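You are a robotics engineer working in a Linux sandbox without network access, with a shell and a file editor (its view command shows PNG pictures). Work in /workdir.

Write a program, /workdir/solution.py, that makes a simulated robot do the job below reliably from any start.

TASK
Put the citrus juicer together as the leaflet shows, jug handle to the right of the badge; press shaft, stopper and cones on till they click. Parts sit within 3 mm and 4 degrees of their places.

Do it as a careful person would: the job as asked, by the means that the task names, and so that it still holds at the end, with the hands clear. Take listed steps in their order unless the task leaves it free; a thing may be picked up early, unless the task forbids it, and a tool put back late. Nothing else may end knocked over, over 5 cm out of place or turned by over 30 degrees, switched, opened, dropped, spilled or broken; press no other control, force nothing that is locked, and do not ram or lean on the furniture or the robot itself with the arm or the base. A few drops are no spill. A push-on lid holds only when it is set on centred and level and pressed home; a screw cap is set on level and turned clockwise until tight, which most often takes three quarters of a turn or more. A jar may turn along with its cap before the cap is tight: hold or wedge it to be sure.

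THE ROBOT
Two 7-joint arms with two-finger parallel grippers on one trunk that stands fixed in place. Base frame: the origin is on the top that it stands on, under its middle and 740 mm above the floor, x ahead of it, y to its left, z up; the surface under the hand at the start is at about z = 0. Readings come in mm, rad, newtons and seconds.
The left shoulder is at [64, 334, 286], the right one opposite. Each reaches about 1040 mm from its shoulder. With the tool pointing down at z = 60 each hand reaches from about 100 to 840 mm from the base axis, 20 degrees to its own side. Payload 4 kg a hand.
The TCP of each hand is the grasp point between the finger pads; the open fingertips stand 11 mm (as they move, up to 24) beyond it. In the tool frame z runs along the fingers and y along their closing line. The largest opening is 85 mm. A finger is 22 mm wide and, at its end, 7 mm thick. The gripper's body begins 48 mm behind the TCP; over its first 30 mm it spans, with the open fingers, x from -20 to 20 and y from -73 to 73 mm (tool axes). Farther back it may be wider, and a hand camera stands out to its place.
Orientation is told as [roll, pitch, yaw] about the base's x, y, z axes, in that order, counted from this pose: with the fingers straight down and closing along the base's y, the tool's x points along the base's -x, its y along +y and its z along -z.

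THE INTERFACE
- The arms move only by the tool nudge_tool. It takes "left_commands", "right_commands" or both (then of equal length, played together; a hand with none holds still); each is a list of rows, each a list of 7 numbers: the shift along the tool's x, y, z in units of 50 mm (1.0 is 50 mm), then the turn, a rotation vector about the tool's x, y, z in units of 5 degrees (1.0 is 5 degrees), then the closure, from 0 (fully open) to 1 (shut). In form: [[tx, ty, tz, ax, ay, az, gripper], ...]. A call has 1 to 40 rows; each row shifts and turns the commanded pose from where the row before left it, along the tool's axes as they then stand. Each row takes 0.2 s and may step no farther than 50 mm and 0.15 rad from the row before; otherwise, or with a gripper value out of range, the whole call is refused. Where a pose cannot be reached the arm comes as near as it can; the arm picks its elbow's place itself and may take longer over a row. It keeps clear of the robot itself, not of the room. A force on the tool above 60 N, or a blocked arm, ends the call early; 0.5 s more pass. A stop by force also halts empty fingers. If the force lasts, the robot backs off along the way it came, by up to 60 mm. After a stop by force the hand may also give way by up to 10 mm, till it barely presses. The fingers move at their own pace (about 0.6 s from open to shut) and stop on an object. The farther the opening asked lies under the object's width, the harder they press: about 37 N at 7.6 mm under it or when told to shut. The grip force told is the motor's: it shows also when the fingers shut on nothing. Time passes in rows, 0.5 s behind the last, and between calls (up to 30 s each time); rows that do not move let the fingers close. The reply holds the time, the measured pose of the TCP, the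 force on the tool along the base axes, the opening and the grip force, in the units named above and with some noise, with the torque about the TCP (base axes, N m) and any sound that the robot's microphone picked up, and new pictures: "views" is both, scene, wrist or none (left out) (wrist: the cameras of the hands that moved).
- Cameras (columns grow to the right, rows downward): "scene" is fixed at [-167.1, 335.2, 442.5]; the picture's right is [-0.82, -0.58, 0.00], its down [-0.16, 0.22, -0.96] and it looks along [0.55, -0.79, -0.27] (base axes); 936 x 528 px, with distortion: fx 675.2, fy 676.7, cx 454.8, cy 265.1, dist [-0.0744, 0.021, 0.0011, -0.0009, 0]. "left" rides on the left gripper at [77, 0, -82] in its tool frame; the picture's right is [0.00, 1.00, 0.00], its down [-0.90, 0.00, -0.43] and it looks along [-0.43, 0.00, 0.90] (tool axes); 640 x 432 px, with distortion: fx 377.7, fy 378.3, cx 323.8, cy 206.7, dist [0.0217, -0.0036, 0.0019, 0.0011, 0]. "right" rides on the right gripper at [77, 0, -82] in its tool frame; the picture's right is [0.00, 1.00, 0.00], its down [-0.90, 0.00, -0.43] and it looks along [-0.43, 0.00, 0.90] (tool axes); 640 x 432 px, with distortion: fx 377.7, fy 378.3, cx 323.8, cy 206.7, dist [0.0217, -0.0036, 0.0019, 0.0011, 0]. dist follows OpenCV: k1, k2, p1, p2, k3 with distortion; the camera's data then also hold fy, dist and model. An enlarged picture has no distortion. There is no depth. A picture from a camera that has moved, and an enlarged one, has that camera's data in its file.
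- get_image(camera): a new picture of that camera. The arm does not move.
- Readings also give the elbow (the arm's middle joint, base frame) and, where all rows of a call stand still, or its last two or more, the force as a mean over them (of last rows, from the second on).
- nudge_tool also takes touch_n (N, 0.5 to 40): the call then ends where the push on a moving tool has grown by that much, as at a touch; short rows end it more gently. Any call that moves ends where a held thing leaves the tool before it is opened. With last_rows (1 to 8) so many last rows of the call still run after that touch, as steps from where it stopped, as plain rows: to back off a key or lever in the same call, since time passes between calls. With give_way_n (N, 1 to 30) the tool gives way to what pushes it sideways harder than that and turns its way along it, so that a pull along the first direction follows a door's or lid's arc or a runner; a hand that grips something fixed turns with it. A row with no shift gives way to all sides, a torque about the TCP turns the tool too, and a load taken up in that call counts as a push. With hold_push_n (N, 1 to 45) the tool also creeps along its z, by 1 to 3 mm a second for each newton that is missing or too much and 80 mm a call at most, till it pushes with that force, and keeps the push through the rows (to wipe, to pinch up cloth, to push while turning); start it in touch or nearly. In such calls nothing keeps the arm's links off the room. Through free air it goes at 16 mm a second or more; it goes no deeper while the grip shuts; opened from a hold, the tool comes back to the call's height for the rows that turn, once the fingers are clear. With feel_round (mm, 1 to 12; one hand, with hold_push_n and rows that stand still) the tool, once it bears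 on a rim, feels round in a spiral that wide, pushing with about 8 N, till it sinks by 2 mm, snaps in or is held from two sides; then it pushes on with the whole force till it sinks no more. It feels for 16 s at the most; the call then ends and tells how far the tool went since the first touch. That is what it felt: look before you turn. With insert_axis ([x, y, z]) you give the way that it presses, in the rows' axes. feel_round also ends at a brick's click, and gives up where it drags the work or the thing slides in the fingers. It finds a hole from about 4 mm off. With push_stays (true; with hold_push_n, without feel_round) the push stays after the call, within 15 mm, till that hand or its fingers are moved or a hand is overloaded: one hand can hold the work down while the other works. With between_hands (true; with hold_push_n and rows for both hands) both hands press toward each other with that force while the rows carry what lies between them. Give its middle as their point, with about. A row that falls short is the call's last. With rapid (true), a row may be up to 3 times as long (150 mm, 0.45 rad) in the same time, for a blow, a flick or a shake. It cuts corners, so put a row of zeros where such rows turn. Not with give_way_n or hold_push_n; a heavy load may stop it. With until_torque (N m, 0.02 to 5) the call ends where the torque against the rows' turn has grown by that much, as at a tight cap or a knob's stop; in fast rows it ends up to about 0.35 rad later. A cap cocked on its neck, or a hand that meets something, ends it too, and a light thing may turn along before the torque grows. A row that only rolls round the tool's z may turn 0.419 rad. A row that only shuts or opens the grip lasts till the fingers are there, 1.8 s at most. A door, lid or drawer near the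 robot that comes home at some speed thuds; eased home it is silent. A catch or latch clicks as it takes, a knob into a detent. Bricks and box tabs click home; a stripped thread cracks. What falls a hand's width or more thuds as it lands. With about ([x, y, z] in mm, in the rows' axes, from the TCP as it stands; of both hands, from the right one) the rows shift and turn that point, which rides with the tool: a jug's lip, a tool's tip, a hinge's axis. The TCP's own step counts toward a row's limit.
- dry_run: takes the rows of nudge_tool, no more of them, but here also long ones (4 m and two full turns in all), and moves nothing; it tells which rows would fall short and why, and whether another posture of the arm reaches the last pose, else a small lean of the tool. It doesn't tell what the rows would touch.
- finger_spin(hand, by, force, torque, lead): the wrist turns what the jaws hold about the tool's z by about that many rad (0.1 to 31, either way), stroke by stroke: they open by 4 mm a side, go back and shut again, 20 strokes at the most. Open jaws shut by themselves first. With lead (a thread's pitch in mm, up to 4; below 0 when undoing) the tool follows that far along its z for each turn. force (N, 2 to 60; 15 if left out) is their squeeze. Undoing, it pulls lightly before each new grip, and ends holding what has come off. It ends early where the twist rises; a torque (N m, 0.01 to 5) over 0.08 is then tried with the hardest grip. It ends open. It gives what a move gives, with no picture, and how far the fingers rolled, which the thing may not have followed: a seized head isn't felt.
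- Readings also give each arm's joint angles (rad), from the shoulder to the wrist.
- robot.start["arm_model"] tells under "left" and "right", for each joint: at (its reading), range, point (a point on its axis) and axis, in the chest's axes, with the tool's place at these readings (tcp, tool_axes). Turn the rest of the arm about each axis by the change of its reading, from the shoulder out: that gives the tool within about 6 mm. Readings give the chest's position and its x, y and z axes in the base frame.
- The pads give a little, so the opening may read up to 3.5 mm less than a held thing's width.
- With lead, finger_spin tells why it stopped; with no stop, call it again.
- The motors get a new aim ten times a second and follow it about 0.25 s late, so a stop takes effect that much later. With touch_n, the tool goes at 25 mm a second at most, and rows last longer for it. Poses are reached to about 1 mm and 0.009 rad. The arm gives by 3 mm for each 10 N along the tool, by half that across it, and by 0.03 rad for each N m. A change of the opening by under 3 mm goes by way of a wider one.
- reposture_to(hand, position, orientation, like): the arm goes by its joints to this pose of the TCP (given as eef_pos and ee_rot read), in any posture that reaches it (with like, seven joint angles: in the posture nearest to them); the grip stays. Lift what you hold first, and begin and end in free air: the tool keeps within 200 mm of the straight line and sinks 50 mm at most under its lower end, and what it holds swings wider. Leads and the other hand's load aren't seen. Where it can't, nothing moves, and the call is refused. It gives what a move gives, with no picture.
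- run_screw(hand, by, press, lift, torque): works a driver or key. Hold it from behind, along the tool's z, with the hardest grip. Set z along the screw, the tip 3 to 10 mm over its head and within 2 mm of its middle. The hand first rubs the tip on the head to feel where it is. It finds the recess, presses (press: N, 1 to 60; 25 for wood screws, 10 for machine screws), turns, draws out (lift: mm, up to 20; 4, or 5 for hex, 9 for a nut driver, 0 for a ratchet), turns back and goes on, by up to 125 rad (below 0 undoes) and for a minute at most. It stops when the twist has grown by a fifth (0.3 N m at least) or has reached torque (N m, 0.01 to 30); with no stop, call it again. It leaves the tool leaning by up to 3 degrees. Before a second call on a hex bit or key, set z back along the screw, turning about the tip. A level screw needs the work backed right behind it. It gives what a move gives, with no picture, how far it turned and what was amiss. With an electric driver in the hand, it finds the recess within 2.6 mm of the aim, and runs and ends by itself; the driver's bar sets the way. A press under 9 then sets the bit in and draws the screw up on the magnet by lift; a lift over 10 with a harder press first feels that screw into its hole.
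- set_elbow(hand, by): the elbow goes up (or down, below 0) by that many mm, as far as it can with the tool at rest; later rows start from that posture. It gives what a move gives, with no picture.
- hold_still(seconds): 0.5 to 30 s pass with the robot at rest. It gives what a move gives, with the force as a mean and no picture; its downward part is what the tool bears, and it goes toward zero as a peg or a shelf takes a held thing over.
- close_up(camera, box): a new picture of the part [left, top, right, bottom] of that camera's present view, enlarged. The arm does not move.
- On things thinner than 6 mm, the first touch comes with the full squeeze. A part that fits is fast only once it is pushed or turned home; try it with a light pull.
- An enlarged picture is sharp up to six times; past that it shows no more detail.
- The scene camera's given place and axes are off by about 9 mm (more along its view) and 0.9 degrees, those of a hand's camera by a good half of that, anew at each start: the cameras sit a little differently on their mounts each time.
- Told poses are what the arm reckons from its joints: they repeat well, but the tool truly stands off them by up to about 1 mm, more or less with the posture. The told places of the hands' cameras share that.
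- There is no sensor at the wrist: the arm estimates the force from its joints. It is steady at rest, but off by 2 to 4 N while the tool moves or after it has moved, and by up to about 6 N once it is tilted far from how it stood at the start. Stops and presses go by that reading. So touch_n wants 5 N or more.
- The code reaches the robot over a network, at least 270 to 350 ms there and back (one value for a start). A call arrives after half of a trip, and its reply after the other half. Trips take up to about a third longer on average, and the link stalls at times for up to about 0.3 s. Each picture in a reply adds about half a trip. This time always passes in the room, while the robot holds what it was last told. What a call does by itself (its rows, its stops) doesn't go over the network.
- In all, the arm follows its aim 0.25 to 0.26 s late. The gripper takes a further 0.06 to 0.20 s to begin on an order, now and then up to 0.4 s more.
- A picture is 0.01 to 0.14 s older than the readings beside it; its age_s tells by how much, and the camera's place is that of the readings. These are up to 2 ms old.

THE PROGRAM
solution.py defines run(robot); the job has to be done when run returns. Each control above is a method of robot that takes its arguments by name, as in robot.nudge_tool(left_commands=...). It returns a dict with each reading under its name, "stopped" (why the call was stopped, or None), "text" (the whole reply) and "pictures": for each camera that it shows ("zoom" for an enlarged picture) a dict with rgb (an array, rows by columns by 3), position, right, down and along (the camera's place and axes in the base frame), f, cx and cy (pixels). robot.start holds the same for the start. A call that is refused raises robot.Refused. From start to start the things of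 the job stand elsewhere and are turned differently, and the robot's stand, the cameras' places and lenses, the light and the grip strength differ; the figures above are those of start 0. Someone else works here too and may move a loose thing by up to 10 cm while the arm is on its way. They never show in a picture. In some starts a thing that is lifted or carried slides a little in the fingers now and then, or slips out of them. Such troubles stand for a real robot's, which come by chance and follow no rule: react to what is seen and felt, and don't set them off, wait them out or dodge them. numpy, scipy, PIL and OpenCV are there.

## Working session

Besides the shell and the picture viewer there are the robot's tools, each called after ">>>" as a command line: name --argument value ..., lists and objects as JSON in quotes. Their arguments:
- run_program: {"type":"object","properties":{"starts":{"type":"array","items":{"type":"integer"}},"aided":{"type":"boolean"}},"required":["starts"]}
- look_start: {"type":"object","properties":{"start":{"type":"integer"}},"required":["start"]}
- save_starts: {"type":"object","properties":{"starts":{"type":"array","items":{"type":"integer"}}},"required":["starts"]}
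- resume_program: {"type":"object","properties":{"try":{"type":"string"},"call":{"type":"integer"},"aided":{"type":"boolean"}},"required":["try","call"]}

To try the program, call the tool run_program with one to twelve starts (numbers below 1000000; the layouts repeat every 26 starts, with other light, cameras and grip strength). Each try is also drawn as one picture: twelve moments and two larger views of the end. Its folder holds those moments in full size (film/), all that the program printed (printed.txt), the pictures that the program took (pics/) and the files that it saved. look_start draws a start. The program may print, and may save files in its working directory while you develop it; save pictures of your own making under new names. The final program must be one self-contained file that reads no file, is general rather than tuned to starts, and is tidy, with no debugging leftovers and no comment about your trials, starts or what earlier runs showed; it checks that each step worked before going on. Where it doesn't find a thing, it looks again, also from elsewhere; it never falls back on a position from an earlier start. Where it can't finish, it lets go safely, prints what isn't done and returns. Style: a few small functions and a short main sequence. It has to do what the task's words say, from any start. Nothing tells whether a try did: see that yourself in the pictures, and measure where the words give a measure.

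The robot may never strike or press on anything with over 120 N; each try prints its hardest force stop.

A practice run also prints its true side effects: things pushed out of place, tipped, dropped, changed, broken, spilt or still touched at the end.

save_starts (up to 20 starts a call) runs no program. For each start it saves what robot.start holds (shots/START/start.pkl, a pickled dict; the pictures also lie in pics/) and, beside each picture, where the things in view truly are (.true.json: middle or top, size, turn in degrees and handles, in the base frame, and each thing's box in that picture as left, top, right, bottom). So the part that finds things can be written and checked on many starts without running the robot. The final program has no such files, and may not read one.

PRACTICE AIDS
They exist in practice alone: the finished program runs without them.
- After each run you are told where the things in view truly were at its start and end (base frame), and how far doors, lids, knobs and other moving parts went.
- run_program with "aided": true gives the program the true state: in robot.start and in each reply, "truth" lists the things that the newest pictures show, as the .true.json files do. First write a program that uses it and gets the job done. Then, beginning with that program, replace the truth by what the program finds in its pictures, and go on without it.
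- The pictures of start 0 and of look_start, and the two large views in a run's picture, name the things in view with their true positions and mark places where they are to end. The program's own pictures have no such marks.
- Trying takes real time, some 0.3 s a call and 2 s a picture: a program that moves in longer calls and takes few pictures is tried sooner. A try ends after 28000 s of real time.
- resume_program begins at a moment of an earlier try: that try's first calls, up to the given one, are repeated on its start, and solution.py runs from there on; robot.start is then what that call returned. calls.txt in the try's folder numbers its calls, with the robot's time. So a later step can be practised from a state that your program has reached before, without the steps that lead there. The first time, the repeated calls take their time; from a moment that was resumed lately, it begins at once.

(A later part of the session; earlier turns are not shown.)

```bash
cd /workdir && cat src/d_arm.py src/e_bench.py
```

```text
# ---------------------------------------------------------------- the arms

UPPER_ARM, FOREARM, HAND = 420.8, 314.4, 309.5


def balls(frame, rows):
    """Drums for balls (x, y, z, radius) that are given in the frame."""
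    rows = np.array(rows, float)
    return np.c_[moved(frame, rows[:, :3]), np.zeros((len(rows), 2)), rows[:, 3]]


def hand_balls(opening):
    """Balls that cover the fingers, the camera and the wrist."""
    half, tip = opening / 2, fingertips(opening)
    side = [(x, half + 3.5, tip - back, 6) for x in (-6.5, 6.5) for back in (5, 15)]
    side += [(0, half + 6, tip - 28, 12), (0, half + 15, tip - 44, 15), (0, 37 + 0.55 * half, -43 - 0.4 * half, 13),
             (0, 53 + 0.13 * half, -64 - 0.55 * half, 13), (0, 12 + 0.5 * half, -58, 21), (55, 28, -148, 24)]
    middle = [(82, 0, -94, 24), (-35, 0, -110, 22), *((0, 0, z, 43 - z / 60) for z in range(-105, -310, -28))]
    return np.r_[side, np.multiply(side, (1, -1, 1, 1)), middle]


class Arm:
    """One arm with its gripper and its camera."""

    def __init__(self, robot, side):
        self.robot, self.side, self.mount, self.closure = robot, side, MOUNT, 0.0
        self.shoulder = np.array([60, 330 if side == "left" else -330, 286.0])
        self.signs = np.array((-1, 1, 1, 1, 1, 1, 1) if side == "left" else (1, 1, -1, 1, -1, 1, -1))
        self.load, self.hold = None, None       # the part in the fingers, and its pose in the tool frame
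        self.sighted = None
        self.snaps = self.pops = 0              # catches heard closing, and springing open
        self.note(robot.start)
        self.aim, self.home = self.pose, self.aloft(self.bearing(self.pose))

    def note(self, reply):
        position, angles, self.force, self.opening, joints = (
            np.array(reply[f"{self.side}_{key}"]) for key in ("eef_pos", "ee_rot", "ft_force", "width", "joint angles"))
        self.pose = shift(*position) @ turn(*Rotation.from_euler("xyz", angles).as_rotvec(degrees=True)) @ DOWN
        self.joints = joints * self.signs
        return self.listen(reply)

    def listen(self, reply):
        heard = " ".join(line for line in reply["text"].splitlines() if line.startswith("heard"))
        self.snaps, self.pops = self.snaps + heard.count("snap"), self.pops + heard.count("pop")
        return reply

    def bearing(self, pose):
        return heading(pose[:3, 3] - self.shoulder)

    def distance(self, pose):
        return norm(pose[:2, 3] - self.shoulder[:2])

    def aloft(self, bearing, yaw=180, reach=320):
        """A pose high over the table, with the upper arm about upright."""
        return shift(*self.shoulder[:2]) @ turn(z=bearing) @ shift(reach, 0, 430) @ turn(z=yaw) @ DOWN

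    def posture(self, pose):
        """The joint angles that reach the pose with the elbow up, or None."""
        wrist = moved(pose, (0, 0, -HAND)) - self.shoulder
        if not 255 < norm(wrist) < 724:
            return None
        elbow = np.arccos((wrist @ wrist - UPPER_ARM ** 2 - FOREARM ** 2) / (2 * UPPER_ARM * FOREARM))
        swing = np.arctan2(wrist[1], wrist[0])
        lean = np.arctan2(norm(wrist[:2]), wrist[2]) - np.arcsin(FOREARM * np.sin(elbow) / norm(wrist))
        hand = turn(y=-np.degrees(lean + elbow)) @ turn(z=-np.degrees(swing)) @ pose
        twist = wrapped(heading(hand[:, 2]), 180) if abs(hand[1, 2]) > 0.02 else 0
        hand = turn(z=-twist) @ hand
        joints = np.r_[swing, lean, 0, elbow, np.radians(twist), np.arctan2(*hand[::2, 2]), np.arctan2(*-hand[1, :2])]
        return joints if (np.abs(joints) < (2.2, 2.1, 1, 2.5, 2, 1.98, 2.9)).all() else None

    def drums(self, joints, opening):
        """Drums that cover the forearm, the hand and its load."""
        swing, lean, _, bend, twist, pitch, roll = np.degrees(joints)
        elbow = shift(*self.shoulder) @ turn(z=swing) @ turn(y=lean) @ shift(z=UPPER_ARM) @ turn(y=bend)
        tool = elbow @ shift(z=FOREARM) @ turn(z=twist) @ turn(y=pitch) @ turn(z=roll + 180) @ shift(z=HAND)
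        forearm = balls(elbow, [(0, 0, z, 58) for z in np.linspace(0, FOREARM, 6)])
        load = [self.load.shape.drums(tool @ self.hold)] if self.load else []
        return np.vstack([forearm, balls(tool, hand_balls(opening)), *load])

    def raised(self, pose, height, least=0):
        """The pose at that height or above, drawn toward the middle of the arm's range by the least share or as needed."""
        inward = unit((self.shoulder - pose[:3, 3]) * (1, 1, 0)) * (self.distance(pose) - 330)
        poses = (shift(*share * inward) @ shift(z=max(height - pose[2, 3], 0)) @ pose for share in np.linspace(least, 1, 21))
        return next((p for p in poses if self.posture(p) is not None), pose)

    def travel(self, pose):
        """Goes to the pose by the joints."""
        angles = Rotation.from_matrix((pose @ DOWN)[:3, :3]).as_euler("xyz")
        try:
            reply = self.note(self.robot.reposture_to(hand=self.side, position=pose[:3, 3].tolist(), orientation=angles.tolist(),
                                                      like=(self.posture(pose) * self.signs).tolist()))
        except self.robot.Refused as why:
            raise Setback(why)
        self.aim = pose if is_near(self.pose, pose, 3, 2) else self.pose
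        if reply["stopped"]:
            raise Setback(reply["stopped"])

    def play(self, rows, **options):
        commands = [[*map(float, row / np.repeat((50, 5), 3)), self.closure] for row in rows]
        return self.note(self.robot.nudge_tool(**{f"{self.side}_commands": commands}, **options))

    def slide(self, pose, step=20, **options):
        """Goes to the pose in a straight line, `step` mm a row. Tells whether it got there."""
        start, change = self.aim, change_between(self.aim, pose)
        count = int(min(max(norm(change[:3]) / step, norm(change[3:]) / 5), 39)) + 1
        rows, reached = [], start
        for share in np.arange(1, count + 1) / count:
            row = change_between(reached, start @ nudged(share * change))
            rows.append(np.r_[row[:3].round(1), row[3:].round(2)])      # the robot rounds each row like this
            reached = reached @ nudged(rows[-1])
        arrived = not self.play(rows, **options)["stopped"] and is_near(self.pose, pose, 10, 4)
        if not arrived:
            line = unit((pose - start)[:3, 3])
            pose = shift(*line * (line @ (self.pose - pose)[:3, 3])) @ pose
        self.aim = pose if arrived or is_near(self.pose, pose, 1.5, 1) else self.pose
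        return arrived

    def lower(self, pose, force=7):
        """Goes straight down to the pose, slowly enough to stop at a light touch. Tells whether it touched."""
        stages = np.arange(0, max(self.aim[2, 3] - pose[2, 3] - 4, 1), 32)[::-1]
        return not all(self.slide(shift(z=height) @ pose, step=0.9, touch_n=force) for height in stages)

    def grip(self, opening):
        self.closure = float(np.clip(1 - opening / 85, 0, 1))
        self.play(np.zeros((3, 6)))

    def look(self):
        return View(self.listen(self.robot.get_image(camera=self.side))["pictures"][self.side], self)

    def zoom(self, shape, pose, margin=6):
        """An enlarged picture of the shape."""
        wide = self.robot.start["pictures"][self.side]
        local, size = moved(inv(self.pose @ self.mount) @ pose, shape.hull), np.array(wide["rgb"].shape[1::-1])
        low, high = ((local[:, :2] + m) / local[:, 2:] * wide["f"] + (wide["cx"], wide["cy"]) for m in (-margin, margin))
        box = np.r_[np.clip(low.min(0), 0, size - 40), np.clip(high.max(0), 40, size)]
        return View(self.listen(self.robot.close_up(camera=self.side, box=box.astype(int).tolist()))["pictures"]["zoom"], self)


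# ---------------------------------------------------------------- the table

# The robot's fixed parts: the arms' posts, and the mast with its foot and plate.
POSTS = np.array([(60, 330, 170, 52, 170, 0), (60, -330, 170, 52, 170, 0), (0, 0, 20, 50, 20, 0), (0, 0, 65, 40, 25, 0),
                  *((x, y, 102, 15, 10, 0) for x in range(57, -100, -17) for y in (-12, 12)),
                  *((12 - z / 5, 0, z, 26, 25, 0) for z in range(130, 800, 50))], float)
KIT_REACH = 460     # the kit lies this far to either side of its leaflet


def gap_between(drums, others):
    sideways = cdist(drums[:, :2], others[:, :2]) - drums[:, 3:4] - others[:, 3]
    upward = np.abs(drums[:, 2:3] - others[:, 2]) - drums[:, 4:5] - others[:, 4]
    gaps = np.where(np.minimum(sideways, upward) > 0, np.hypot(sideways, upward), np.maximum(sideways, upward))
    return (gaps - drums[:, 5:] - others[:, 5]).min()


class Bench:
    """The two arms and what they know of the table. One arm works while the other waits at its home."""

    def __init__(self, robot):
        self.arms = [Arm(robot, "left"), Arm(robot, "right")]
        self.arm = self.arms[1]
        self.juicer = replace(BASE)             # grows by each part
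        self.places = {}                        # of the juicer and the loose parts
        self.fitted = []
        self.leaflet = self.front = self.back = self.right = None

    @property
    def calibrated(self):
        return [arm for arm in self.arms if arm.mount is not MOUNT]

    def seat(self, part):
        return self.places[self.juicer] @ shift(*part.seat)

    def note_fitted(self, part):
        self.fitted.append(part)
        self.places.pop(part, None)
        self.juicer.shape = self.juicer.shape.topped(part.shape, shift(*part.seat))

    def note_table(self, views, leaflet):
        """Finds the table's edges, in the leaflet's frame. Walls stand at the back and on the right."""
        self.leaflet, xs, ys = leaflet, np.arange(-900, 500, 10), np.arange(-900, 500, 10)
        wood, seen = share_of(views, "wood", moved(self.leaflet, grid(xs, ys)))
        bare = cv2.morphologyEx(np.uint8(wood > 0.6 * seen + 0.3).reshape(len(xs), -1), cv2.MORPH_OPEN, np.ones((5, 5)))
        self.front, self.back = xs[bare.sum(1) > 8][[0, -1]]
        self.right = ys[bare.sum(0) > 8][0]

    def open_spots(self, spots):
        """Those of the spots where a part of the kit can lie."""
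        x, y, _ = moved(inv(self.leaflet), spots).T
        under_leaflet = (np.abs(y) < 210) & (x > 0)
        return spots[(x > self.front) & (x < self.back) & ~under_leaflet & (cdist(spots[:, :2], POSTS[:3, :2]).min(1) > 60)]

    def things(self, ignore=()):
        sheet = grid([21], span(200, 25), np.arange(10, 270, 20))
        sheet[:, 0] += LEAFLET_SLOPE * sheet[:, 2]
        return np.vstack([POSTS, np.c_[moved(self.leaflet, sheet), np.full((len(sheet), 3), (20, 10, 0))],
                          *(part.shape.drums(pose) for part, pose in self.places.items() if part not in ignore)])

    def obstacles(self, arm, ignore=()):
        other = self.arms[arm is self.arms[0]]
        return np.vstack([self.things(ignore), other.drums(other.posture(other.home), 85), (*other.shoulder[:2], 500, 60, 200, 0)])

    def clearance(self, drums, obstacles):
        x, y, z = moved(inv(self.leaflet), drums[:, :3]).T
        walls = (np.minimum(self.back - x, y - self.right) - drums[:, 3] - drums[:, 5]).min() - 10
        return min(walls, gap_between(drums, obstacles)) if (z + 2 > drums[:, 5]).all() else -50

    def route_clearance(self, arm, poses):
        obstacles, postures = self.obstacles(arm, [arm.load]), [arm.posture(pose) for pose in poses]
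        postures = [arm.joints if joints is None else joints for joints in postures]
        return min(self.clearance(arm.drums(joints, arm.opening), obstacles) for start, end in zip(postures, postures[1:])
                   for joints in np.linspace(start, end, 2 + int(25 * np.abs(end - start).max())))

    def ranked(self, options, opening, ignore=(), least=3):
        """Of the options (cost, arm, poses, ...), those whose poses are reached with room to spare, the best first."""
        obstacles, ranking = {arm: self.obstacles(arm, ignore) for arm in self.arms}, []
        for cost, arm, poses, *rest in options:
            postures = [arm.posture(pose) for pose in poses]
            if any(joints is None for joints in postures):
                continue
            room = min(self.clearance(arm.drums(joints, opening), obstacles[arm]) for joints in postures)
            effort = np.abs(postures[0] - arm.joints).max() + 5 * abs(postures[0][4]) + 15 * (arm is not self.arm)
            if room > least:
                ranking.append((cost + effort + 300 / (min(room, 30) + 5), arm, poses, *rest))
        return sorted(ranking, key=lambda option: option[0])

    def choose_home(self, arm):
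        """Swings the arm's home outward as far as the walls allow."""
        side = np.sign(arm.shoulder[1])
        for bearing in np.arange(side * arm.bearing(arm.home), 70, 5):
            pose = arm.aloft(side * bearing)
            if self.clearance(arm.drums(arm.posture(pose), 85), POSTS) < 40:
                break
            arm.home = pose

    def go(self, arm, goal):
        """Takes the tool to the goal, over whatever stands in its way."""
        if arm is not self.arm:
            self.go(self.arm, self.arm.home)
            self.arm = arm
        at_ends = min(self.route_clearance(arm, [pose, pose]) for pose in (arm.aim, goal))
        for room, share, height in product((25, 6), (0, 0.4, 1), range(0, 460, 30)):
            route = [arm.raised(arm.aim, height, share), arm.raised(goal, height, share), goal]
            if self.route_clearance(arm, [arm.aim] + route) > min(room, at_ends - 2):
                break
        else:
            raise Setback("there is no free way for the hand")
        for pose in route:
            if not is_near(arm.aim, pose, 1, 1):
                arm.travel(pose)

    def look_at(self, point, distance, arms=None, side=(0, 0, 0)):
        """Takes a camera to where it looks down on the point, from that side if one is given."""
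        options = []
        for arm, yaw, tilt, nearer in product(arms or self.arms, range(0, 360, 20), (0, -40, -20, 20, 40, 60), (0, 0.2, 0.35)):
            yaw += arm.bearing(shift(*point))
            sight = MOUNT[:3, 3] + distance * (1 - nearer) * np.array([-0.31, 0, 0.95])
            pose = shift(*point) @ turn(z=yaw) @ DOWN @ turn(y=tilt) @ shift(*-sight)
            cost = abs(tilt) / 3 + 40 * nearer - 80 * min(unit(moved(pose, MOUNT[:3, 3]) - point) @ side, 0.6)
            options.append((cost, arm, [pose]))
        for _, arm, (pose,) in self.ranked(options, 85):
            self.go(arm, pose)
            return arm.look()
        raise Setback("no camera can be taken to the spot")
```

```bash
cd /workdir && cat src/g_job.py
```

```text
# ---------------------------------------------------------------- handling the parts

HOVER = 18      # how far over the juicer a part is lined up
ATTEMPTS = 6


def grasps(part, place, arm, tilts):
    """Ways to take the part, as (tilt, pose of the tool in the part's frame)."""
    outward = arm.bearing(place) - heading(place[:, 0])
    for tilt, yaw in product(tilts, outward + np.arange(0, 360, 10)):
        if part is not WIPER or abs(wrapped(yaw, 180)) < 39:
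            height = part.tips + 11 * np.abs(turn(y=tilt)[2, :3]).sum()
            yield tilt, turn(z=yaw) @ shift(0, part.rim, height) @ DOWN @ turn(y=tilt) @ shift(z=11 - fingertips(part.width))


def approach(part, tool):
    """The poses from which the hand looks at the part, hovers over it and grips it."""
    depth = part.shape.top - part.tips
    return [tool @ shift(z=-depth - back) for back in (130, 15, -depth)]


def fingers_clear(shape, tool, width):
    """Whether the fingers keep off the shape while they hold something this wide and let it go."""
    across = width / 2 + np.arange(0, 15, 1.5)
    points = grid(span(13, 2), np.r_[-across, across], np.arange(1.5, -50, -3))
    points[points[:, 2] < -33, 0] *= 1.6
    return not any(solid.holds(moved(tool @ shift(z=fingertips(width)), points)).any() for solid in shape.solids)


def seat_for(bench, part, arm, hold):
    """The pose on the juicer, in its frame, to which the arm best brings the part when it holds it like this; or None."""
    juicer = bench.places[bench.juicer]
    seats = [shift(*part.seat) @ turn(z=yaw) for yaw in np.arange(0, 360, part.period or 15)]
    options = [(0, arm, [shift(z=rise) @ juicer @ seat @ inv(hold) for rise in (part.entry + HOVER, 0)], seat) for seat in seats]
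    return next((seat for *_, seat in bench.ranked(options, 85, [bench.juicer, part])
                 if fingers_clear(bench.juicer.shape, seat @ inv(hold), part.width)), None)


def free_places(bench, part, arms):
    """Open places on the table that one of these arms reaches with ease, the nearest first."""
    places = [shift(*spot) for spot in moved(bench.leaflet, grid(np.arange(bench.front + 120, 0, 30), span(360, 30)))]
    things, footprint = bench.things([part]), np.array([[0, 0, 30, part.shape.radius, 30, 0]])
    places = [place for place in places if any(290 < arm.distance(place) < 640 for arm in arms)
              and gap_between(footprint + np.r_[place[:3, 3], 0, 0, 0], things) > 35]
    return sorted(places, key=lambda place: norm(place[:2, 3] - bench.places[part][:2, 3]))


def set_down_poses(bench, part, arm, hold, arms):
    """Where the arm can stand the part, held like this, on the table for one of these arms."""
    for place in free_places(bench, part, arms):
        poses = [place @ turn(z=arm.bearing(place) + yaw - heading(inv(hold)[:, 1])) for yaw in range(0, 360, 30)]
        options = [(0, arm, approach(part, pose @ inv(hold)) + [shift(z=40) @ pose @ inv(hold)], pose) for pose in poses]
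        yield from (pose for *_, pose in bench.ranked(options, part.width + 12, [part])[:1])


def pickups(bench, part, place, tilts):
    """The (arm, grasp) by which the part can well be taken from the place, the best first."""
    options = [(1.5 * abs(tilt), arm, approach(part, place @ grasp), grasp)
               for arm in bench.arms for tilt, grasp in grasps(part, place, arm, tilts)]
    ways = bench.ranked(options, part.width + 12, [part], least=-4)
    return [(arm, grasp) for cost, arm, _, grasp in ways if cost < ways[0][0] + 60]


def direct_way(bench, part, ways):
    """The first (arm, grasp) that takes the part straight onto the juicer, or None."""
    return next(((arm, grasp) for arm, grasp in ways if seat_for(bench, part, arm, inv(grasp)) is not None), None)


def plan(bench, part):
    """The arm and the grasp for the part; and a place on the table, if it has to be taken anew from there."""
    ways = pickups(bench, part, bench.places[part], span(part.lean, 12))
    if way := direct_way(bench, part, ways):
        return *way, None
    fitters = [arm for arm in bench.arms
               if any(seat_for(bench, part, arm, inv(grasp)) is not None for _, grasp in grasps(part, shift(), arm, [0]))]
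    for arm, grasp in ways:
        for stopover in set_down_poses(bench, part, arm, inv(grasp), fitters):
            if direct_way(bench, part, pickups(bench, part, stopover, [0])):
                return arm, grasp, stopover
    raise Setback(f"the {part.name} is out of reach")


def is_held(arm, part):
    return arm.closure == 1 and max(part.width - 5, 1) < arm.opening < part.width + 3


def pick(bench, part, arm, grasp):
    bench.go(arm, approach(part, bench.places[part] @ grasp)[0])
    if not (take_stock(bench, [arm.look()], [part], spots_near(bench, bench.places[part], 130)) or hunt(bench, part)):
        raise Setback(f"the {part.name} is nowhere to be seen")
    poses = approach(part, bench.places[part] @ grasp)
    if not is_near(arm.aim, poses[0], 8, 10):
        if not bench.ranked([(0, arm, poses)], part.width + 12, [part], least=12):
            raise Setback(f"the {part.name} is not where it was")
        bench.go(arm, poses[0])
    measure(bench, part)
    arm.grip(part.width + 12)
    arm.slide(approach(part, bench.places[part] @ grasp)[1], step=5, touch_n=10)
    measure(bench, part, play=3.5)
    if not arm.slide(bench.places[part] @ grasp, step=3, touch_n=8):
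        raise Setback(f"the fingers do not get round the {part.name}")
    arm.grip(0)
    if not is_held(arm, part):
        raise Setback(f"the fingers missed the {part.name}")
    view = measure(bench, part)
    arm.load, arm.hold = part, inv(view.tool) @ bench.places[part]
    arm.sighted = sight_load(arm, view)
    arm.slide(arm.raised(arm.aim, arm.aim[2, 3] + 40), step=10)


def sight_load(arm, view, slide=0):
    """The pose of the held part in the tool frame, as far as one picture tells it. It may have slid down this far."""
    shape, pose, shifts = arm.load.shape, view.tool @ arm.hold, grid([0], [0], np.arange(-slide, 0.1, 0.5))
    pose = shift(*shifts[(edge_match(view, shape, pose, shifts) + 0.01 * shifts[:, 2]).argmax()]) @ pose
    if arm.load is JUG:
        pose = swivel(view, shape, pose)
    return inv(view.tool) @ fit(view, shape, pose, view.tool @ shift(z=15), (2, 1, 2, 3, 3, 3))[0]


def check_hold(arm):
    """Allows for how the part has sunk or turned in the fingers. Tells whether it is still upright and in line."""
    part = arm.load
    if not is_held(arm, part):
        raise Setback(f"the {part.name} has slipped out")
    change = change_between(arm.sighted, sight_load(arm, arm.zoom(part.shape, arm.pose @ arm.hold, 14), 14))
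    slide = nudged(change * (0, 0, abs(change[2]) > 1.5, 0, 0, part is JUG))
    arm.hold, arm.sighted = arm.hold @ slide, arm.sighted @ slide
    return norm(change[:2]) < 1.5 and norm(change[3:5]) * min(part.shape.radius, 60) < 160


def release(bench, arm):
    part = arm.load
    arm.grip(part.width + 12)
    arm.load, bench.places[part] = None, arm.pose @ arm.hold
    arm.slide(approach(part, arm.aim)[1], step=10)
    arm.grip(85)


def set_down(bench, arm, place):
    tool = place @ inv(arm.hold)
    bench.go(arm, shift(z=25) @ tool)
    check_hold(arm)
    arm.lower(shift(z=-8) @ tool)
    part = arm.load
    release(bench, arm)
    bench.places[part] = place


def sight_seat(bench, part, arm, grasp):
    """Measures the part's seat with the empty hand, from the very pose in which the hand will bring the part."""
    seat = seat_for(bench, part, arm, inv(grasp))
    bench.go(arm, shift(z=part.entry + HOVER) @ bench.places[bench.juicer] @ seat @ grasp)
    measure(bench, bench.juicer, play=4)
    juicer = bench.places[bench.juicer]
    view, below = arm.zoom(part.shape.core, juicer @ seat, 20), juicer @ shift(*part.onto.seat)
    found = swivel(view, JUG.shape, below) if part is STOPPER else below
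    found, support = fit(view, part.onto.shape, found, below, SIDEWAYS, [(bench.juicer.shape, juicer)] * (part is not STOPPER))
    return found @ inv(below) @ juicer @ seat


def insert(bench, arm, seat):
    """Lowers the held part onto its seat. One that clicks is let go just short of it, so that it centres itself."""
    part = arm.load
    bench.go(arm, shift(z=part.entry + HOVER) @ seat @ inv(arm.hold))
    if not check_hold(arm):
        raise Setback(f"the {part.name} has slid askew in the fingers")
    if part.clicks:
        measure(bench, bench.juicer, play=4)
    arm.slide(shift(z=part.entry + 5) @ seat @ inv(arm.hold), step=1, touch_n=7)
    touched = arm.lower(shift(z=2.5) @ seat @ inv(arm.hold))
    check_hold(arm)
    if not touched and not part.clicks:
        touched = arm.lower(shift(z=-7) @ seat @ inv(arm.hold))
    if not (touched or part.clicks) or not is_near(arm.pose @ arm.hold, seat, 4, 2):
        raise Setback(f"the {part.name} does not go home")
    release(bench, arm)


def press(bench, part):
    """Presses on top of the part with the shut fingers, a little at a time, since too much would tip the shaft."""
    top = bench.seat(part) @ shift(z=part.shape.top + fingertips(0))
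    options = [(0, arm, [shift(z=rise) @ top @ turn(z=yaw) @ DOWN for rise in (15, 0)])
               for arm in bench.calibrated for yaw in range(0, 360, 15)]
    for _, arm, (above, on) in bench.ranked(options, 0, [bench.juicer])[:1]:
        bench.go(arm, above)
        arm.grip(0)
        snaps, force = arm.snaps, arm.force[2]
        for rise in np.arange(2, -7, -0.4):
            if not arm.slide(shift(z=rise) @ on, step=1) or arm.snaps > snaps or arm.force[2] > force + 14:
                break
        arm.slide(above, step=5)
        arm.grip(85)


def open_catches(bench):
    return sum(part.clicks for part in bench.fitted) - sum(arm.snaps - arm.pops for arm in bench.arms)


def press_home(bench):
    """Presses until a click has been heard for each catch, also for one that has sprung open again."""
    catches = [part for part in bench.fitted[::-1] if part.clicks]
    topmost = next(part for part in catches if part is not STOPPER)
    for part in 2 * catches:
        if open_catches(bench) > 0 and (part is STOPPER or part is topmost and COVER not in bench.fitted):
            press(bench, part)
    if open_catches(bench) > 0:
        raise Setback("a catch does not click")


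def is_seated(bench, part):
    """Looks at the juicer, and tells whether the part sits in its place on it."""
    place, seat = bench.places[bench.juicer], bench.seat(part)
    whole, others = bench.juicer.shape.topped(part.shape, shift(*part.seat)), [(bench.juicer.shape, place)]
    bench.look_at(moved(place, (0, 0, whole.top)), 200, bench.calibrated)
    view = bench.arm.zoom(whole, place, 10)
    found = swivel(view, part.shape, seat) if part.period else seat
    found, support = fit(view, part.shape, found, seat, (2, 2, 1.5, 0.7, 0.7, 0), others)
    agreement = support * edge_match(view, part.shape, found, np.zeros((1, 3)), others)[0]
    return agreement > 0.52 and (np.abs(change_between(seat, found)) < (3, 3, 5, 3, 3, 2.5)).all()


def take_off(bench, part):
    """Reaches for a part that may sit askew on the juicer, and stands it on the table."""
    place = bench.seat(part)
    options = [(0, arm, approach(part, place @ grasp), grasp) for arm in bench.calibrated for _, grasp in grasps(part, place, arm, [0])
               if fingers_clear(bench.juicer.shape, shift(*part.seat) @ grasp, part.width)]
    for _, arm, (_, above, around), grasp in bench.ranked(options, 85, [bench.juicer])[:1]:
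        bench.go(arm, shift(z=part.entry) @ above)
        arm.grip(part.width + 14)
        arm.lower(around)
        arm.grip(0)
        if is_held(arm, part):
            arm.load, arm.hold, arm.sighted = part, inv(grasp), inv(grasp)
            return free_hand(bench)
    raise Setback(f"the {part.name} is nowhere to be seen")


def bring(bench, part):
    """Takes the part onto the juicer, or to a stopover on the table if it has to be taken anew from there."""
    arm, grasp, stopover = plan(bench, part)
    if arm not in bench.calibrated:
        calibrate(bench, arm)
    if stopover is None:
        seat = sight_seat(bench, part, arm, grasp)
        pick(bench, part, arm, grasp)
        insert(bench, arm, seat)
    else:
        pick(bench, part, arm, grasp)
        set_down(bench, arm, stopover)


def add_part(bench, part):
    """Does what the part's whereabouts call for, until it is in its place."""
    for _ in range(8):
        place = bench.places.get(part)
        if part in bench.fitted:
            return press_home(bench)
        if place is not None and place[2, 3] < 3:
            bring(bench, part)
        elif is_seated(bench, part):
            bench.note_fitted(part)
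        elif not hunt(bench, part):
            take_off(bench, part)
    raise Setback(f"the {part.name} does not stay in its place")


def free_hand(bench):
    """Stands what the hand holds on the table, and backs off."""
    arm, part = bench.arm, bench.arm.load
    if part and is_held(arm, part):
        if norm((arm.pose @ arm.hold - bench.seat(part))[:2, 3]) < 20:
            arm.slide(shift(z=part.seat[2] + part.entry + HOVER - (arm.pose @ arm.hold)[2, 3]) @ arm.aim, step=3, touch_n=10)
        for place in set_down_poses(bench, part, arm, arm.hold, [arm]):
            return set_down(bench, arm, place)
        raise Setback(f"there is no place for the {part.name}")
    if part:
        return release(bench, arm)
    arm.grip(min(arm.opening + 12, 85))
    if arm.posture(arm.aim @ shift(z=-40)) is not None:
        arm.slide(arm.aim @ shift(z=-40))
    arm.grip(85)


def persist(bench, step, *things):
    """Tries the step; after a setback anew, with an empty hand and a new look at the juicer."""
    for attempt in range(ATTEMPTS):
        try:
            if attempt:
                free_hand(bench)
                if bench.calibrated:
                    find_badge(bench)
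            return step(bench, *things)
        except Setback as why:
            print("Setback:", why)
    raise Setback("too many setbacks")


def withdraw(bench):
    """Takes the hands clear, empty."""
    try:
        free_hand(bench)
        bench.go(bench.arm, bench.arm.home)
    except Setback as why:
        print("The hand could not be taken clear:", why)


def run(robot):
    bench, to_do = Bench(robot), list(STEPS)
    try:
        survey(bench)
        for part in STEPS:
            persist(bench, add_part, part)
            to_do.remove(part)
    except Setback as why:
        print(f"Giving up: {why}. Not done:", ", ".join(part.name for part in to_do))
    if bench.leaflet is not None:
        withdraw(bench)
```

```bash
cd /workdir && cat src/c_vision.py src/f_find.py
```

```text
# ---------------------------------------------------------------- seeing

# Log ratios red/green and green/blue, less those of the table top.
TINTS = [("wood", 0, 0), ("grey", -0.16, -0.22), ("grey", -0.27, -0.45), ("blue", -0.47, -0.68),
         ("orange", 0.3, 0.12), ("orange", 0.42, 0.65), ("yellow", -0.02, 0.8), ("green", -0.55, 0.25),
         ("red", 0.5, -0.27)]
LEAFLET_SLOPE = 0.52
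MOUNT = shift(77, 0, -82) @ turn(y=-25.49) @ turn(z=90)


def fingertips(opening):
    """How far the fingertips stand beyond the TCP."""
    return np.sqrt(57 ** 2 - (opening / 2 - 5.5) ** 2) - 32.8


class View:
    """A picture of a hand camera, with the pose of the tool when it was taken."""

    def __init__(self, picture, arm):
        self.arm, self.tool, self.opening = arm, arm.pose.copy(), arm.opening
        axes = np.c_[picture["right"], picture["down"], picture["along"]]
        self.tool[:3, :3] = Rotation.from_matrix(axes).as_matrix() @ MOUNT[:3, :3].T
        self.focal = np.array([picture["f"], picture.get("fy", picture["f"])])
        self.centre = np.array([picture["cx"], picture["cy"]])
        rgb = np.ascontiguousarray(picture["rgb"])
        if "dist" in picture:
            matrix = np.vstack([np.c_[np.diag(self.focal), self.centre], [0, 0, 1]])
            rgb = cv2.undistort(rgb, matrix, np.array(picture["dist"], float))
        self.size = np.array(rgb.shape[1::-1])
        self.rgb = cv2.GaussianBlur(rgb.astype(np.float32), (0, 0), 0.9)

    @property
    def camera(self):
        return self.tool @ self.arm.mount

    @property
    def eye(self):
        return self.camera[:3, 3]

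    def project(self, points):
        local = moved(inv(self.camera), points)
        return local[..., :2] / np.maximum(local[..., 2:], 1) * self.focal + self.centre

    def scale(self, point):
        """Pixels to the mm."""
        return self.focal[0] / max(moved(inv(self.camera), point)[2], 50)

    def across(self, points, ways):
        """The pixels of edge points, and the edges' normals there."""
        pixels = self.project(points)
        return pixels, unit(self.project(points + 0.1 * ways) - pixels)[..., ::-1] * (1, -1)

    @staticmethod
    def read(image, pixels):
        flat = np.float32(pixels).reshape(-1, 2)
        block = np.resize(flat, (len(flat) // 1024 + 1, 1024, 2))
        values = cv2.remap(image, block, None, cv2.INTER_LINEAR).reshape(-1, *image.shape[2:])
        return values[:len(flat)].reshape(pixels.shape[:-1] + image.shape[2:])

    @cached_property
    def free(self):
        """1 where no finger is in the picture."""
        mask = np.pad(np.ones(self.size[::-1] - 8, np.float32), 4)
        inner, tip = self.opening / 2, fingertips(self.opening)
        for side, (x, y, front, back) in product((-1, 1), ((12, 9, 1.5, -42), (13, 14, -8, -50), (20, 45, -36, -70))):
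            corners = grid((-x, x), (side * (inner - 1), side * (inner + y)), (tip + front, tip + back))
            cv2.fillConvexPoly(mask, cv2.convexHull(np.int32(self.project(moved(self.tool, corners)))), 0)
        return mask

    @cached_property
    def masks(self):
        """For each colour, 1 where the picture shows it."""
        tint = -np.diff(np.log(self.rgb + 6), axis=2)
        wood = tint[(np.abs(tint - (0.21, 0.3)) < (0.11, 0.16)).all(2)]
        tint -= np.median(wood, 0) if len(wood) > 10000 else (0.21, 0.3)
        nearest = np.argmin([((tint - t[1:]) ** 2).sum(2) for t in TINTS], 0)
        names = np.array([t[0] for t in TINTS])
        return {name: (names == name)[nearest] * self.free for name in names} | {"mixed": (nearest > 0) * self.free}

    @cached_property
    def grain(self):
        """The direction of the edges, as a doubled angle whose length is 1 on a clear edge."""
        image = np.log(self.rgb + 15)
        x, y = (cv2.Sobel(image, -1, *d, scale=1 / 8) for d in ((1, 0), (0, 1)))
        tensor = np.dstack([(x * x - y * y).sum(2), (2 * x * y).sum(2), (x * x + y * y).sum(2)])
        tensor = cv2.GaussianBlur(tensor, (0, 0), self.focal[0] / 600)
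        return tensor[..., :2] / (tensor[..., 2:] + 4e-4) * self.free[..., None]


def seen_edges(view, shape, pose, others=()):
    """The shape's edges that neither it nor one of the other (shape, pose) hides."""
    points, ways = shape.edges(moved(inv(pose), view.eye))
    for other, place in others:
        seen = ~other.hides(moved(inv(place) @ pose, points), moved(inv(place), view.eye))
        points, ways = points[seen], ways[seen]
    return points, ways


def match_edges(view, shape, pose, reach, others=()):
    """Pairs model edge points with picture edges up to `reach` mm away; also gives the share that found one."""
    points, ways = seen_edges(view, shape, pose, others)
    pixels, normals = view.across(moved(pose, points), ways @ pose[:3, :3].T)
    before_fingers = (moved(inv(view.tool) @ pose, points) * (1, 0, -1) > (13, -1, -35)).all(1)
    inside = ((pixels > 6) & (pixels < view.size - 6)).all(1)
    keep = inside & (before_fingers | (view.read(view.free, pixels) > 0.9))
    points, pixels, normals = points[keep], pixels[keep], normals[keep]
    width = max(reach * view.scale(moved(pose, (0, 0, shape.top / 2))), 1.8)
    steps = np.linspace(-width, width, 41)
    line = pixels[:, None] + steps[:, None] * normals[:, None]
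    ahead = normals[:, None, ::-1] * (1.5, -1.5)
    rise = norm(sum(view.read(view.rgb, line + k * ahead + normals[:, None])
                    - view.read(view.rgb, line + k * ahead - normals[:, None]) for k in (-1, 0, 1)), axis=2) / 3
    peaks = (rise[:, 1:-1] >= rise[:, :-2]) & (rise[:, 1:-1] >= rise[:, 2:]) & (rise[:, 1:-1] > 3)
    best = (peaks * rise[:, 1:-1] * np.exp(-(steps[1:-1] / width) ** 2)).argmax(1) + 1
    found = peaks.any(1)
    return points[found], (pixels + steps[best, None] * normals)[found], normals[found], found.sum() / max(len(found), 25)


def misfit(view, pose, points, pixels, normals):
    return ((view.project(moved(pose, points)) - pixels) * normals).sum(1)


def fit(view, shape, pose, frame, spread, others=()):
    """Draws the shape onto the picture's edges. It may shift and turn in `frame` by about `spread`."""
    def placed(x):
        return frame @ nudged(x * spread) @ inv(frame) @ pose

    x, spread, support = np.zeros(6), np.array(spread, float), 0
    for reach in (2, 1.3, 0.9, 0.6, 0.6):
        *pairs, support = match_edges(view, shape, placed(x), reach, others)
        scale = max(0.4 * reach * view.scale(pose[:3, 3]), 0.6)
        x = least_squares(lambda x: np.r_[softened(misfit(view, placed(x), *pairs) / scale), 2 * x], x, max_nfev=8).x
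    return placed(x), support


def softened(errors):
    return np.sign(errors) * np.sqrt(np.log1p(errors ** 2))


def colour_match(view, colours, pose, shifts):
    """For each shift of the pose: the share of the right colour, and the share that is in view."""
    right, seen = [], []
    for colour, points in colours:
        pixels = view.project(moved(pose, points) + shifts[:, None])
        seen.append(view.read(view.free, pixels).mean(1))
        right.append(view.read(view.masks[colour], pixels).mean(1))
    return np.sum(right, 0) / (np.sum(seen, 0) + 1e-6), np.mean(seen, 0)


def edge_match(view, shape, pose, shifts, others=()):
    """For each shift of the pose: how well the picture's edges run along the shape's, up to 1."""
    points, ways = seen_edges(view, shape, pose, others)
    pixels, normals = view.across(moved(pose, points[::2]) + shifts[:, None], ways[::2] @ pose[:3, :3].T)
    x, y = np.moveaxis(normals, -1, 0)
    agree = (view.read(view.grain, pixels) * np.stack([x * x - y * y, 2 * x * y], -1)).sum((1, 2))
    return agree / np.maximum(view.read(view.free, pixels).sum(1), 0.35 * len(points) + 1)


def track(view, shape, pose, shifts, spread, others=()):
    """Fits the shape, beginning with the shift of the pose that suits the picture best."""
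    pose = shift(*shifts[edge_match(view, shape, pose, shifts, others).argmax()]) @ pose
    return fit(view, shape, pose, shift(*pose[:3, 3]), spread, others)


def swivel(view, shape, pose, others=()):
    """Fits the shape, beginning with the small turn about its axis that suits the picture best."""
    pose = max((pose @ turn(z=angle) for angle in span(21, 0.75)),
               key=lambda pose: edge_match(view, shape, pose, np.zeros((1, 3)), others)[0])
    return fit(view, shape, pose, pose, (1, 1, 0, 0, 0, 2), others)[0]


def trust(view, points):
    """Near views from straight above count the most."""
    rays = view.eye - points
    return unit(rays)[..., 2] ** 4 * (500 / norm(rays, axis=-1)) ** 2


def table_around(view, shape, pose, shifts):
    """For each shift of the pose: the share of bare table just outside the shape's outline."""
    angles, hull = np.arange(14) * np.pi / 7, moved(pose, shape.hull)
    rays = (hull.mean(0) + shifts - view.eye)[:, None]
    ways = unit(np.cross(rays, np.c_[np.cos(angles), np.sin(angles)] @ view.camera[:3, :2].T))
    outermost = (ways @ unit(hull + shifts[:, None] - view.eye).swapaxes(1, 2)).argmax(2)
    pixels = view.project(hull[outermost] + 7 * ways + shifts[:, None])
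    return view.read(view.masks["wood"], pixels).sum(1) / np.maximum(view.read(view.free, pixels).sum(1), 9)


def blob_match(view, shape, pose, shifts):
    """For each shift of the pose: how well colours and outline agree, up to 1, and the view's weight."""
    right, seen = colour_match(view, shape.colours, pose, shifts)
    likely = (right > 0.5) & (seen > 0.6)
    right[likely] *= 0.1 + 0.9 * table_around(view, shape, pose, shifts[likely])
    return right * likely, trust(view, pose[:3, 3] + shifts) * (seen > 0.6) * seen ** 4


def search(views, shape, pose, shifts):
    """Where, among the shifts of the pose, the views show the shape on the table: poses, with scores up to 1."""
    blobs, weights = np.swapaxes([blob_match(view, shape, pose, shifts) for view in views], 0, 1)
    promise = (blobs * np.sqrt(weights / (weights.max(0) + 1e-3))).max(0)
    finds = []
    while len(finds) < 6 and promise.max(initial=0) > 0.2:
        i = promise.argmax()
        promise[norm(shifts - shifts[i], axis=1) < max(shape.radius, 25)] = 0
        near, chosen = shifts[i] + grid(span(15, 1.5), span(15, 1.5)), np.argsort(-weights[:, i])[:4]
        chosen, there = chosen[weights[chosen, i] > 0], shift(*shifts[i]) @ pose
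        scores = np.array([blob_match(views[k], shape, pose, near)[0]
                           * edge_match(views[k], shape, there, near - shifts[i]) for k in chosen])
        votes = weights[chosen, i] * scores.max(1).clip(1e-3)
        finds.append((shift(*near[scores[votes.argmax()].argmax()]) @ pose, votes.sum() / weights[chosen, i].sum()))
    return finds


def facing(views, part, pose):
    """The pose, turned about its axis to where the views show the badge, the handle or a blade; and its share in view."""
    colour, points = part.shape.colours[-1]
    angles = np.arange(0, 360, 3)
    ring = np.array([moved(turn(z=angle), points[::2]) for angle in angles])
    right = seen = 0
    for view in views:
        shown = ~part.shape.core.hides(ring.reshape(-1, 3), moved(inv(pose), view.eye)).reshape(ring.shape[:2])
        pixels = view.project(moved(pose, ring))
        right += (view.read(view.masks[colour], pixels) * shown).mean(1)
        seen += (view.read(view.free, pixels) * shown).mean(1)
    score = right - 0.2 * seen
    offsets = wrapped(angles - angles[score.argmax()])
    weights = np.maximum(score - 0.8 * score.max(), 0) * (np.abs(offsets) < 30) + 1e-9
    angle = angles[score.argmax()] + np.average(offsets, weights=weights)
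    return pose @ turn(z=wrapped(angle, part.period)), right[score.argmax()]


def share_of(views, colour, points):
    """How many of the views that see each point show the colour there, and how many see it."""
    pixels = [view.project(points) for view in views]
    return (sum(view.read(view.masks[colour], p) for view, p in zip(views, pixels)),
            sum(view.read(view.free, p) for view, p in zip(views, pixels)))


def leaflet_match(views, candidates):
    """For each (x, y, heading) of the middle of a leaflet's lower edge: how well the views agree, up to 1."""
    sheet = grid([0], span(200, 25), (10, 35, 110))
    beside = np.r_[grid([0], (-245, -220, 220, 245), (10, 25, 40, 55)), grid((-10, -30), span(200, 25))]
    turns, scores = Rotation.from_euler("z", candidates[:, 2:], degrees=True).as_matrix().swapaxes(1, 2), []
    for colour, points in (("grey", sheet), ("wood", beside)):
        points[:, 0] += LEAFLET_SLOPE * points[:, 2]
        right, seen = share_of(views, colour, points @ turns + (candidates * (1, 1, 0))[:, None])
        scores.append((right + 0.15) / (seen + 0.2))
    return np.hstack(scores).mean(1)


def find_leaflet(views, base):
    """The pose of the leaflet that stands behind the juicer's base, and its score up to 1."""
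    x, y, angle = grid(np.arange(100, 500, 20), span(260, 20), span(70, 7)).T
    spots = (x + 1j * y) * np.exp(1j * np.radians(angle)) + complex(*base[:2, 3])
    candidates = np.c_[spots.real, spots.imag, angle]
    for step in (16, 8, 4, 2):
        leaders = candidates[np.argsort(leaflet_match(views, candidates))[-12:]]
        candidates = np.vstack(leaders[:, None] + step * grid(span(2, 1), span(2, 1), span(0.3, 0.15)))
    scores = leaflet_match(views, candidates)
    x, y, angle = candidates[scores > scores.max() - 0.005].mean(0)
    return shift(x, y) @ turn(z=angle), scores.max()


def fit_mount(arm, shape, sightings):
    """Corrects the camera's place on the hand so that all (view, pose) show the shape at one spot, and gives that."""
    pairs = [match_edges(view, shape, pose, 0.8)[:3] for view, pose in sightings]
    first = shift(*sightings[0][1][:2, 3])

    def misfits(x):
        arm.mount = MOUNT @ nudged(x[:6])
        pose = shift(x[6], x[7]) @ first @ np.diag([1 + x[8] / 100] * 2 + [1, 1])
        return np.concatenate([misfit(view, pose, *pair) / view.scale(pose[:3, 3]) for (view, _), pair in zip(sightings, pairs)])

    x, spread = np.zeros(9), np.array([4, 4, 4, 0.5, 0.5, 0.5, 30, 30, 0.5])
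    for scale in (5, 0.2):
        x = least_squares(lambda x: np.r_[softened(misfits(x) / scale), x / spread], x).x
    arm.mount = MOUNT @ nudged(x[:6])
    return shift(x[6], x[7]) @ first


# ---------------------------------------------------------------- finding things

TABLE = grid(np.arange(-150, 800, 6), span(1300, 6))
NEARBY = grid(span(12, 0.75), span(12, 0.75))
SIDEWAYS = (2, 2, 0, 0, 0, 0)


def sweep(arm, reach):
    """Pictures all round, from high above the hand's starting place."""
    poses = [arm.aloft(arm.bearing(arm.home), yaw, reach) for yaw in range(36, 360, 72)]
    for pose in poses[::-1] if arm.posture(poses[0])[6] * arm.joints[6] < 0 else poses:
        arm.travel(pose)
        yield arm.look()


def take_stock(bench, views, parts, spots):
    """Notes where among the spots the views show these parts. The clearest finds claim their places first."""
    wood, seen = share_of(views, "wood", spots + (0, 0, 8))
    finds = [(score, part, pose) for part in parts
             for pose, score in search(views, part.shape.core, shift(), spots[seen - wood > 0.5])]
    taken = {part: pose for part, pose in bench.places.items() if part not in parts}
    for score, part, pose in sorted(finds, key=lambda find: -find[0]):
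        gaps = [gap_between(part.shape.core.drums(pose), other.shape.drums(place)) for other, place in taken.items()]
        if score > 0.42 and part not in taken and min(gaps, default=0) > -10:
            pose = pose @ turn(z=heading(bench.places.get(part, pose)[:, 0]))
            turned, shown = facing(views, part, pose) if part.period else (pose, 0)
            taken[part] = bench.places[part] = turned if shown > 0.15 else pose
    return all(part in taken for part in parts)


def spots_near(bench, pose, reach):
    return bench.open_spots(TABLE[norm(TABLE[:, :2] - pose[:2, 3], axis=1) < reach])


def kit_spots(bench):
    return bench.open_spots(TABLE[np.abs(moved(inv(bench.leaflet), TABLE)[:, 1]) < KIT_REACH])


def hunt(bench, part):
    """Looks for a part round its last place, then from spot after spot over the kit. Tells whether it found it."""
    last = bench.places.pop(part, None)
    rounds = [] if last is None else [(last[:3, 3] * (1, 1, 0), spots_near(bench, last, 200))]
    rounds += [(point, kit_spots(bench)) for point in moved(bench.leaflet, grid((-280, -120), (0, 280, -280)))]
    views = []
    for point, spots in rounds:
        views.append(bench.look_at(point, 460))
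        if take_stock(bench, views, [part], spots):
            return True
    return False


def measure(bench, part, play=9):
    """Refines the part's place with an enlarged picture, and gives that picture."""
    place, arm = bench.places[part], bench.arm
    view, load = arm.zoom(part.shape, place, 10), [(arm.load.shape, arm.pose @ arm.hold)] if arm.load else []
    pose, support = track(view, part.shape, place, NEARBY, SIDEWAYS, load)
    if support < 0.55 or not is_near(place, pose, play, 1):
        raise Setback(f"the {part.name} is not where it was")
    bench.places[part] = swivel(view, part.shape, pose) if part in (JUG, WIPER) else pose
    return view


def calibration_poses(bench, arm, part):
    """Poses from which the camera sees the part from all sides, near and far."""
    top = shift(*bench.places[part][:2, 3], part.shape.top) @ turn(z=arm.bearing(bench.places[part]))
    poses = [top @ turn(z=yaw) @ DOWN @ shift(x, y, -z) for yaw, x, y, z in (
        (40, 0, 0, 50), (80, 0, 70, 170), (140, 0, -25, 50), (180, -60, -50, 170), (220, 0, 25, 50), (280, 0, -70, 170), (320, 0, 0, 50))]
    return [pose for pose in poses if bench.ranked([(0, arm, [pose])], 120)]


def calibrate(bench, arm):
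    """Works out how the camera sits on the hand."""
    choices = {part: calibration_poses(bench, arm, part) for part in bench.places}
    part = max(choices, key=lambda part: len(choices[part]) + part.shape.core.radius / 30 - (part is COVER))
    shape, place, views = part.shape.core, shift(*bench.places[part][:2, 3]), []
    for pose in choices[part]:
        bench.go(arm, pose)
        views.append(arm.zoom(shape, place, 15))
    for shifts in grid(span(27, 1.5), span(27, 1.5), span(18, 3)), grid([0], [0]):
        place = fit_mount(arm, shape, [(view, track(view, shape, place, shifts, (3, 3, 5, 0.5, 0.5, 0))[0]) for view in views])
    if len(views) < 4 or min(match_edges(view, shape, place, 0.8)[3] for view in views) < 0.55:
        arm.mount = MOUNT
        take_stock(bench, [bench.look_at(place[:3, 3], 460)], [part], spots_near(bench, place, 150))
        raise Setback("the camera's pictures do not agree")


def find_badge(bench):
    """Measures where the juicer stands and how it is turned, from the side of its badge."""
    juicer = bench.juicer
    for angle in (0, 0, 100, 0, -100, 0, 180, 0):
        place = bench.places[juicer] @ turn(z=angle)
        view = bench.look_at(moved(place, (0, -50, 35)), 200 + juicer.shape.top, bench.calibrated, side=-place[:3, 1])
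        take_stock(bench, [view], [juicer], spots_near(bench, place, 130))
        side = unit(moved(inv(bench.places[juicer]), view.eye) - (0, -66, 35))
        if facing([view], juicer, bench.places[juicer])[1] > 0.3 and side[1] < -0.1:
            view = measure(bench, juicer)
            bench.places[juicer] = swivel(view, BASE.shape, bench.places[juicer])
            return
    raise Setback("the badge is nowhere to be seen")


def survey(bench):
    """Finds the juicer's base, the leaflet, the walls and the parts."""
    views = []
    for reach in (320, 430):
        views += [view for arm in bench.arms for view in sweep(arm, reach)]
        if take_stock(bench, views, [bench.juicer], TABLE):
            leaflet, score = find_leaflet(views, bench.places[bench.juicer])
            if score > 0.76:
                break
    else:
        raise Setback("the juicer's base or its leaflet is nowhere to be seen")
    bench.note_table(views, leaflet)
    take_stock(bench, views, STEPS, kit_spots(bench))
    for arm in bench.arms:
        bench.choose_home(arm)
    bench.arm, first = sorted(bench.arms, key=lambda arm: sum(
        (10 if part is bench.juicer else 1) for part, place in bench.places.items() if 230 < arm.distance(place) < 690))
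    persist(bench, calibrate, first)
    for part, place in list(bench.places.items()):
        take_stock(bench, views, [part], spots_near(bench, place, 25))
    persist(bench, find_badge)
    for part in STEPS:
        if part not in bench.places:
            persist(bench, hunt, part)
```

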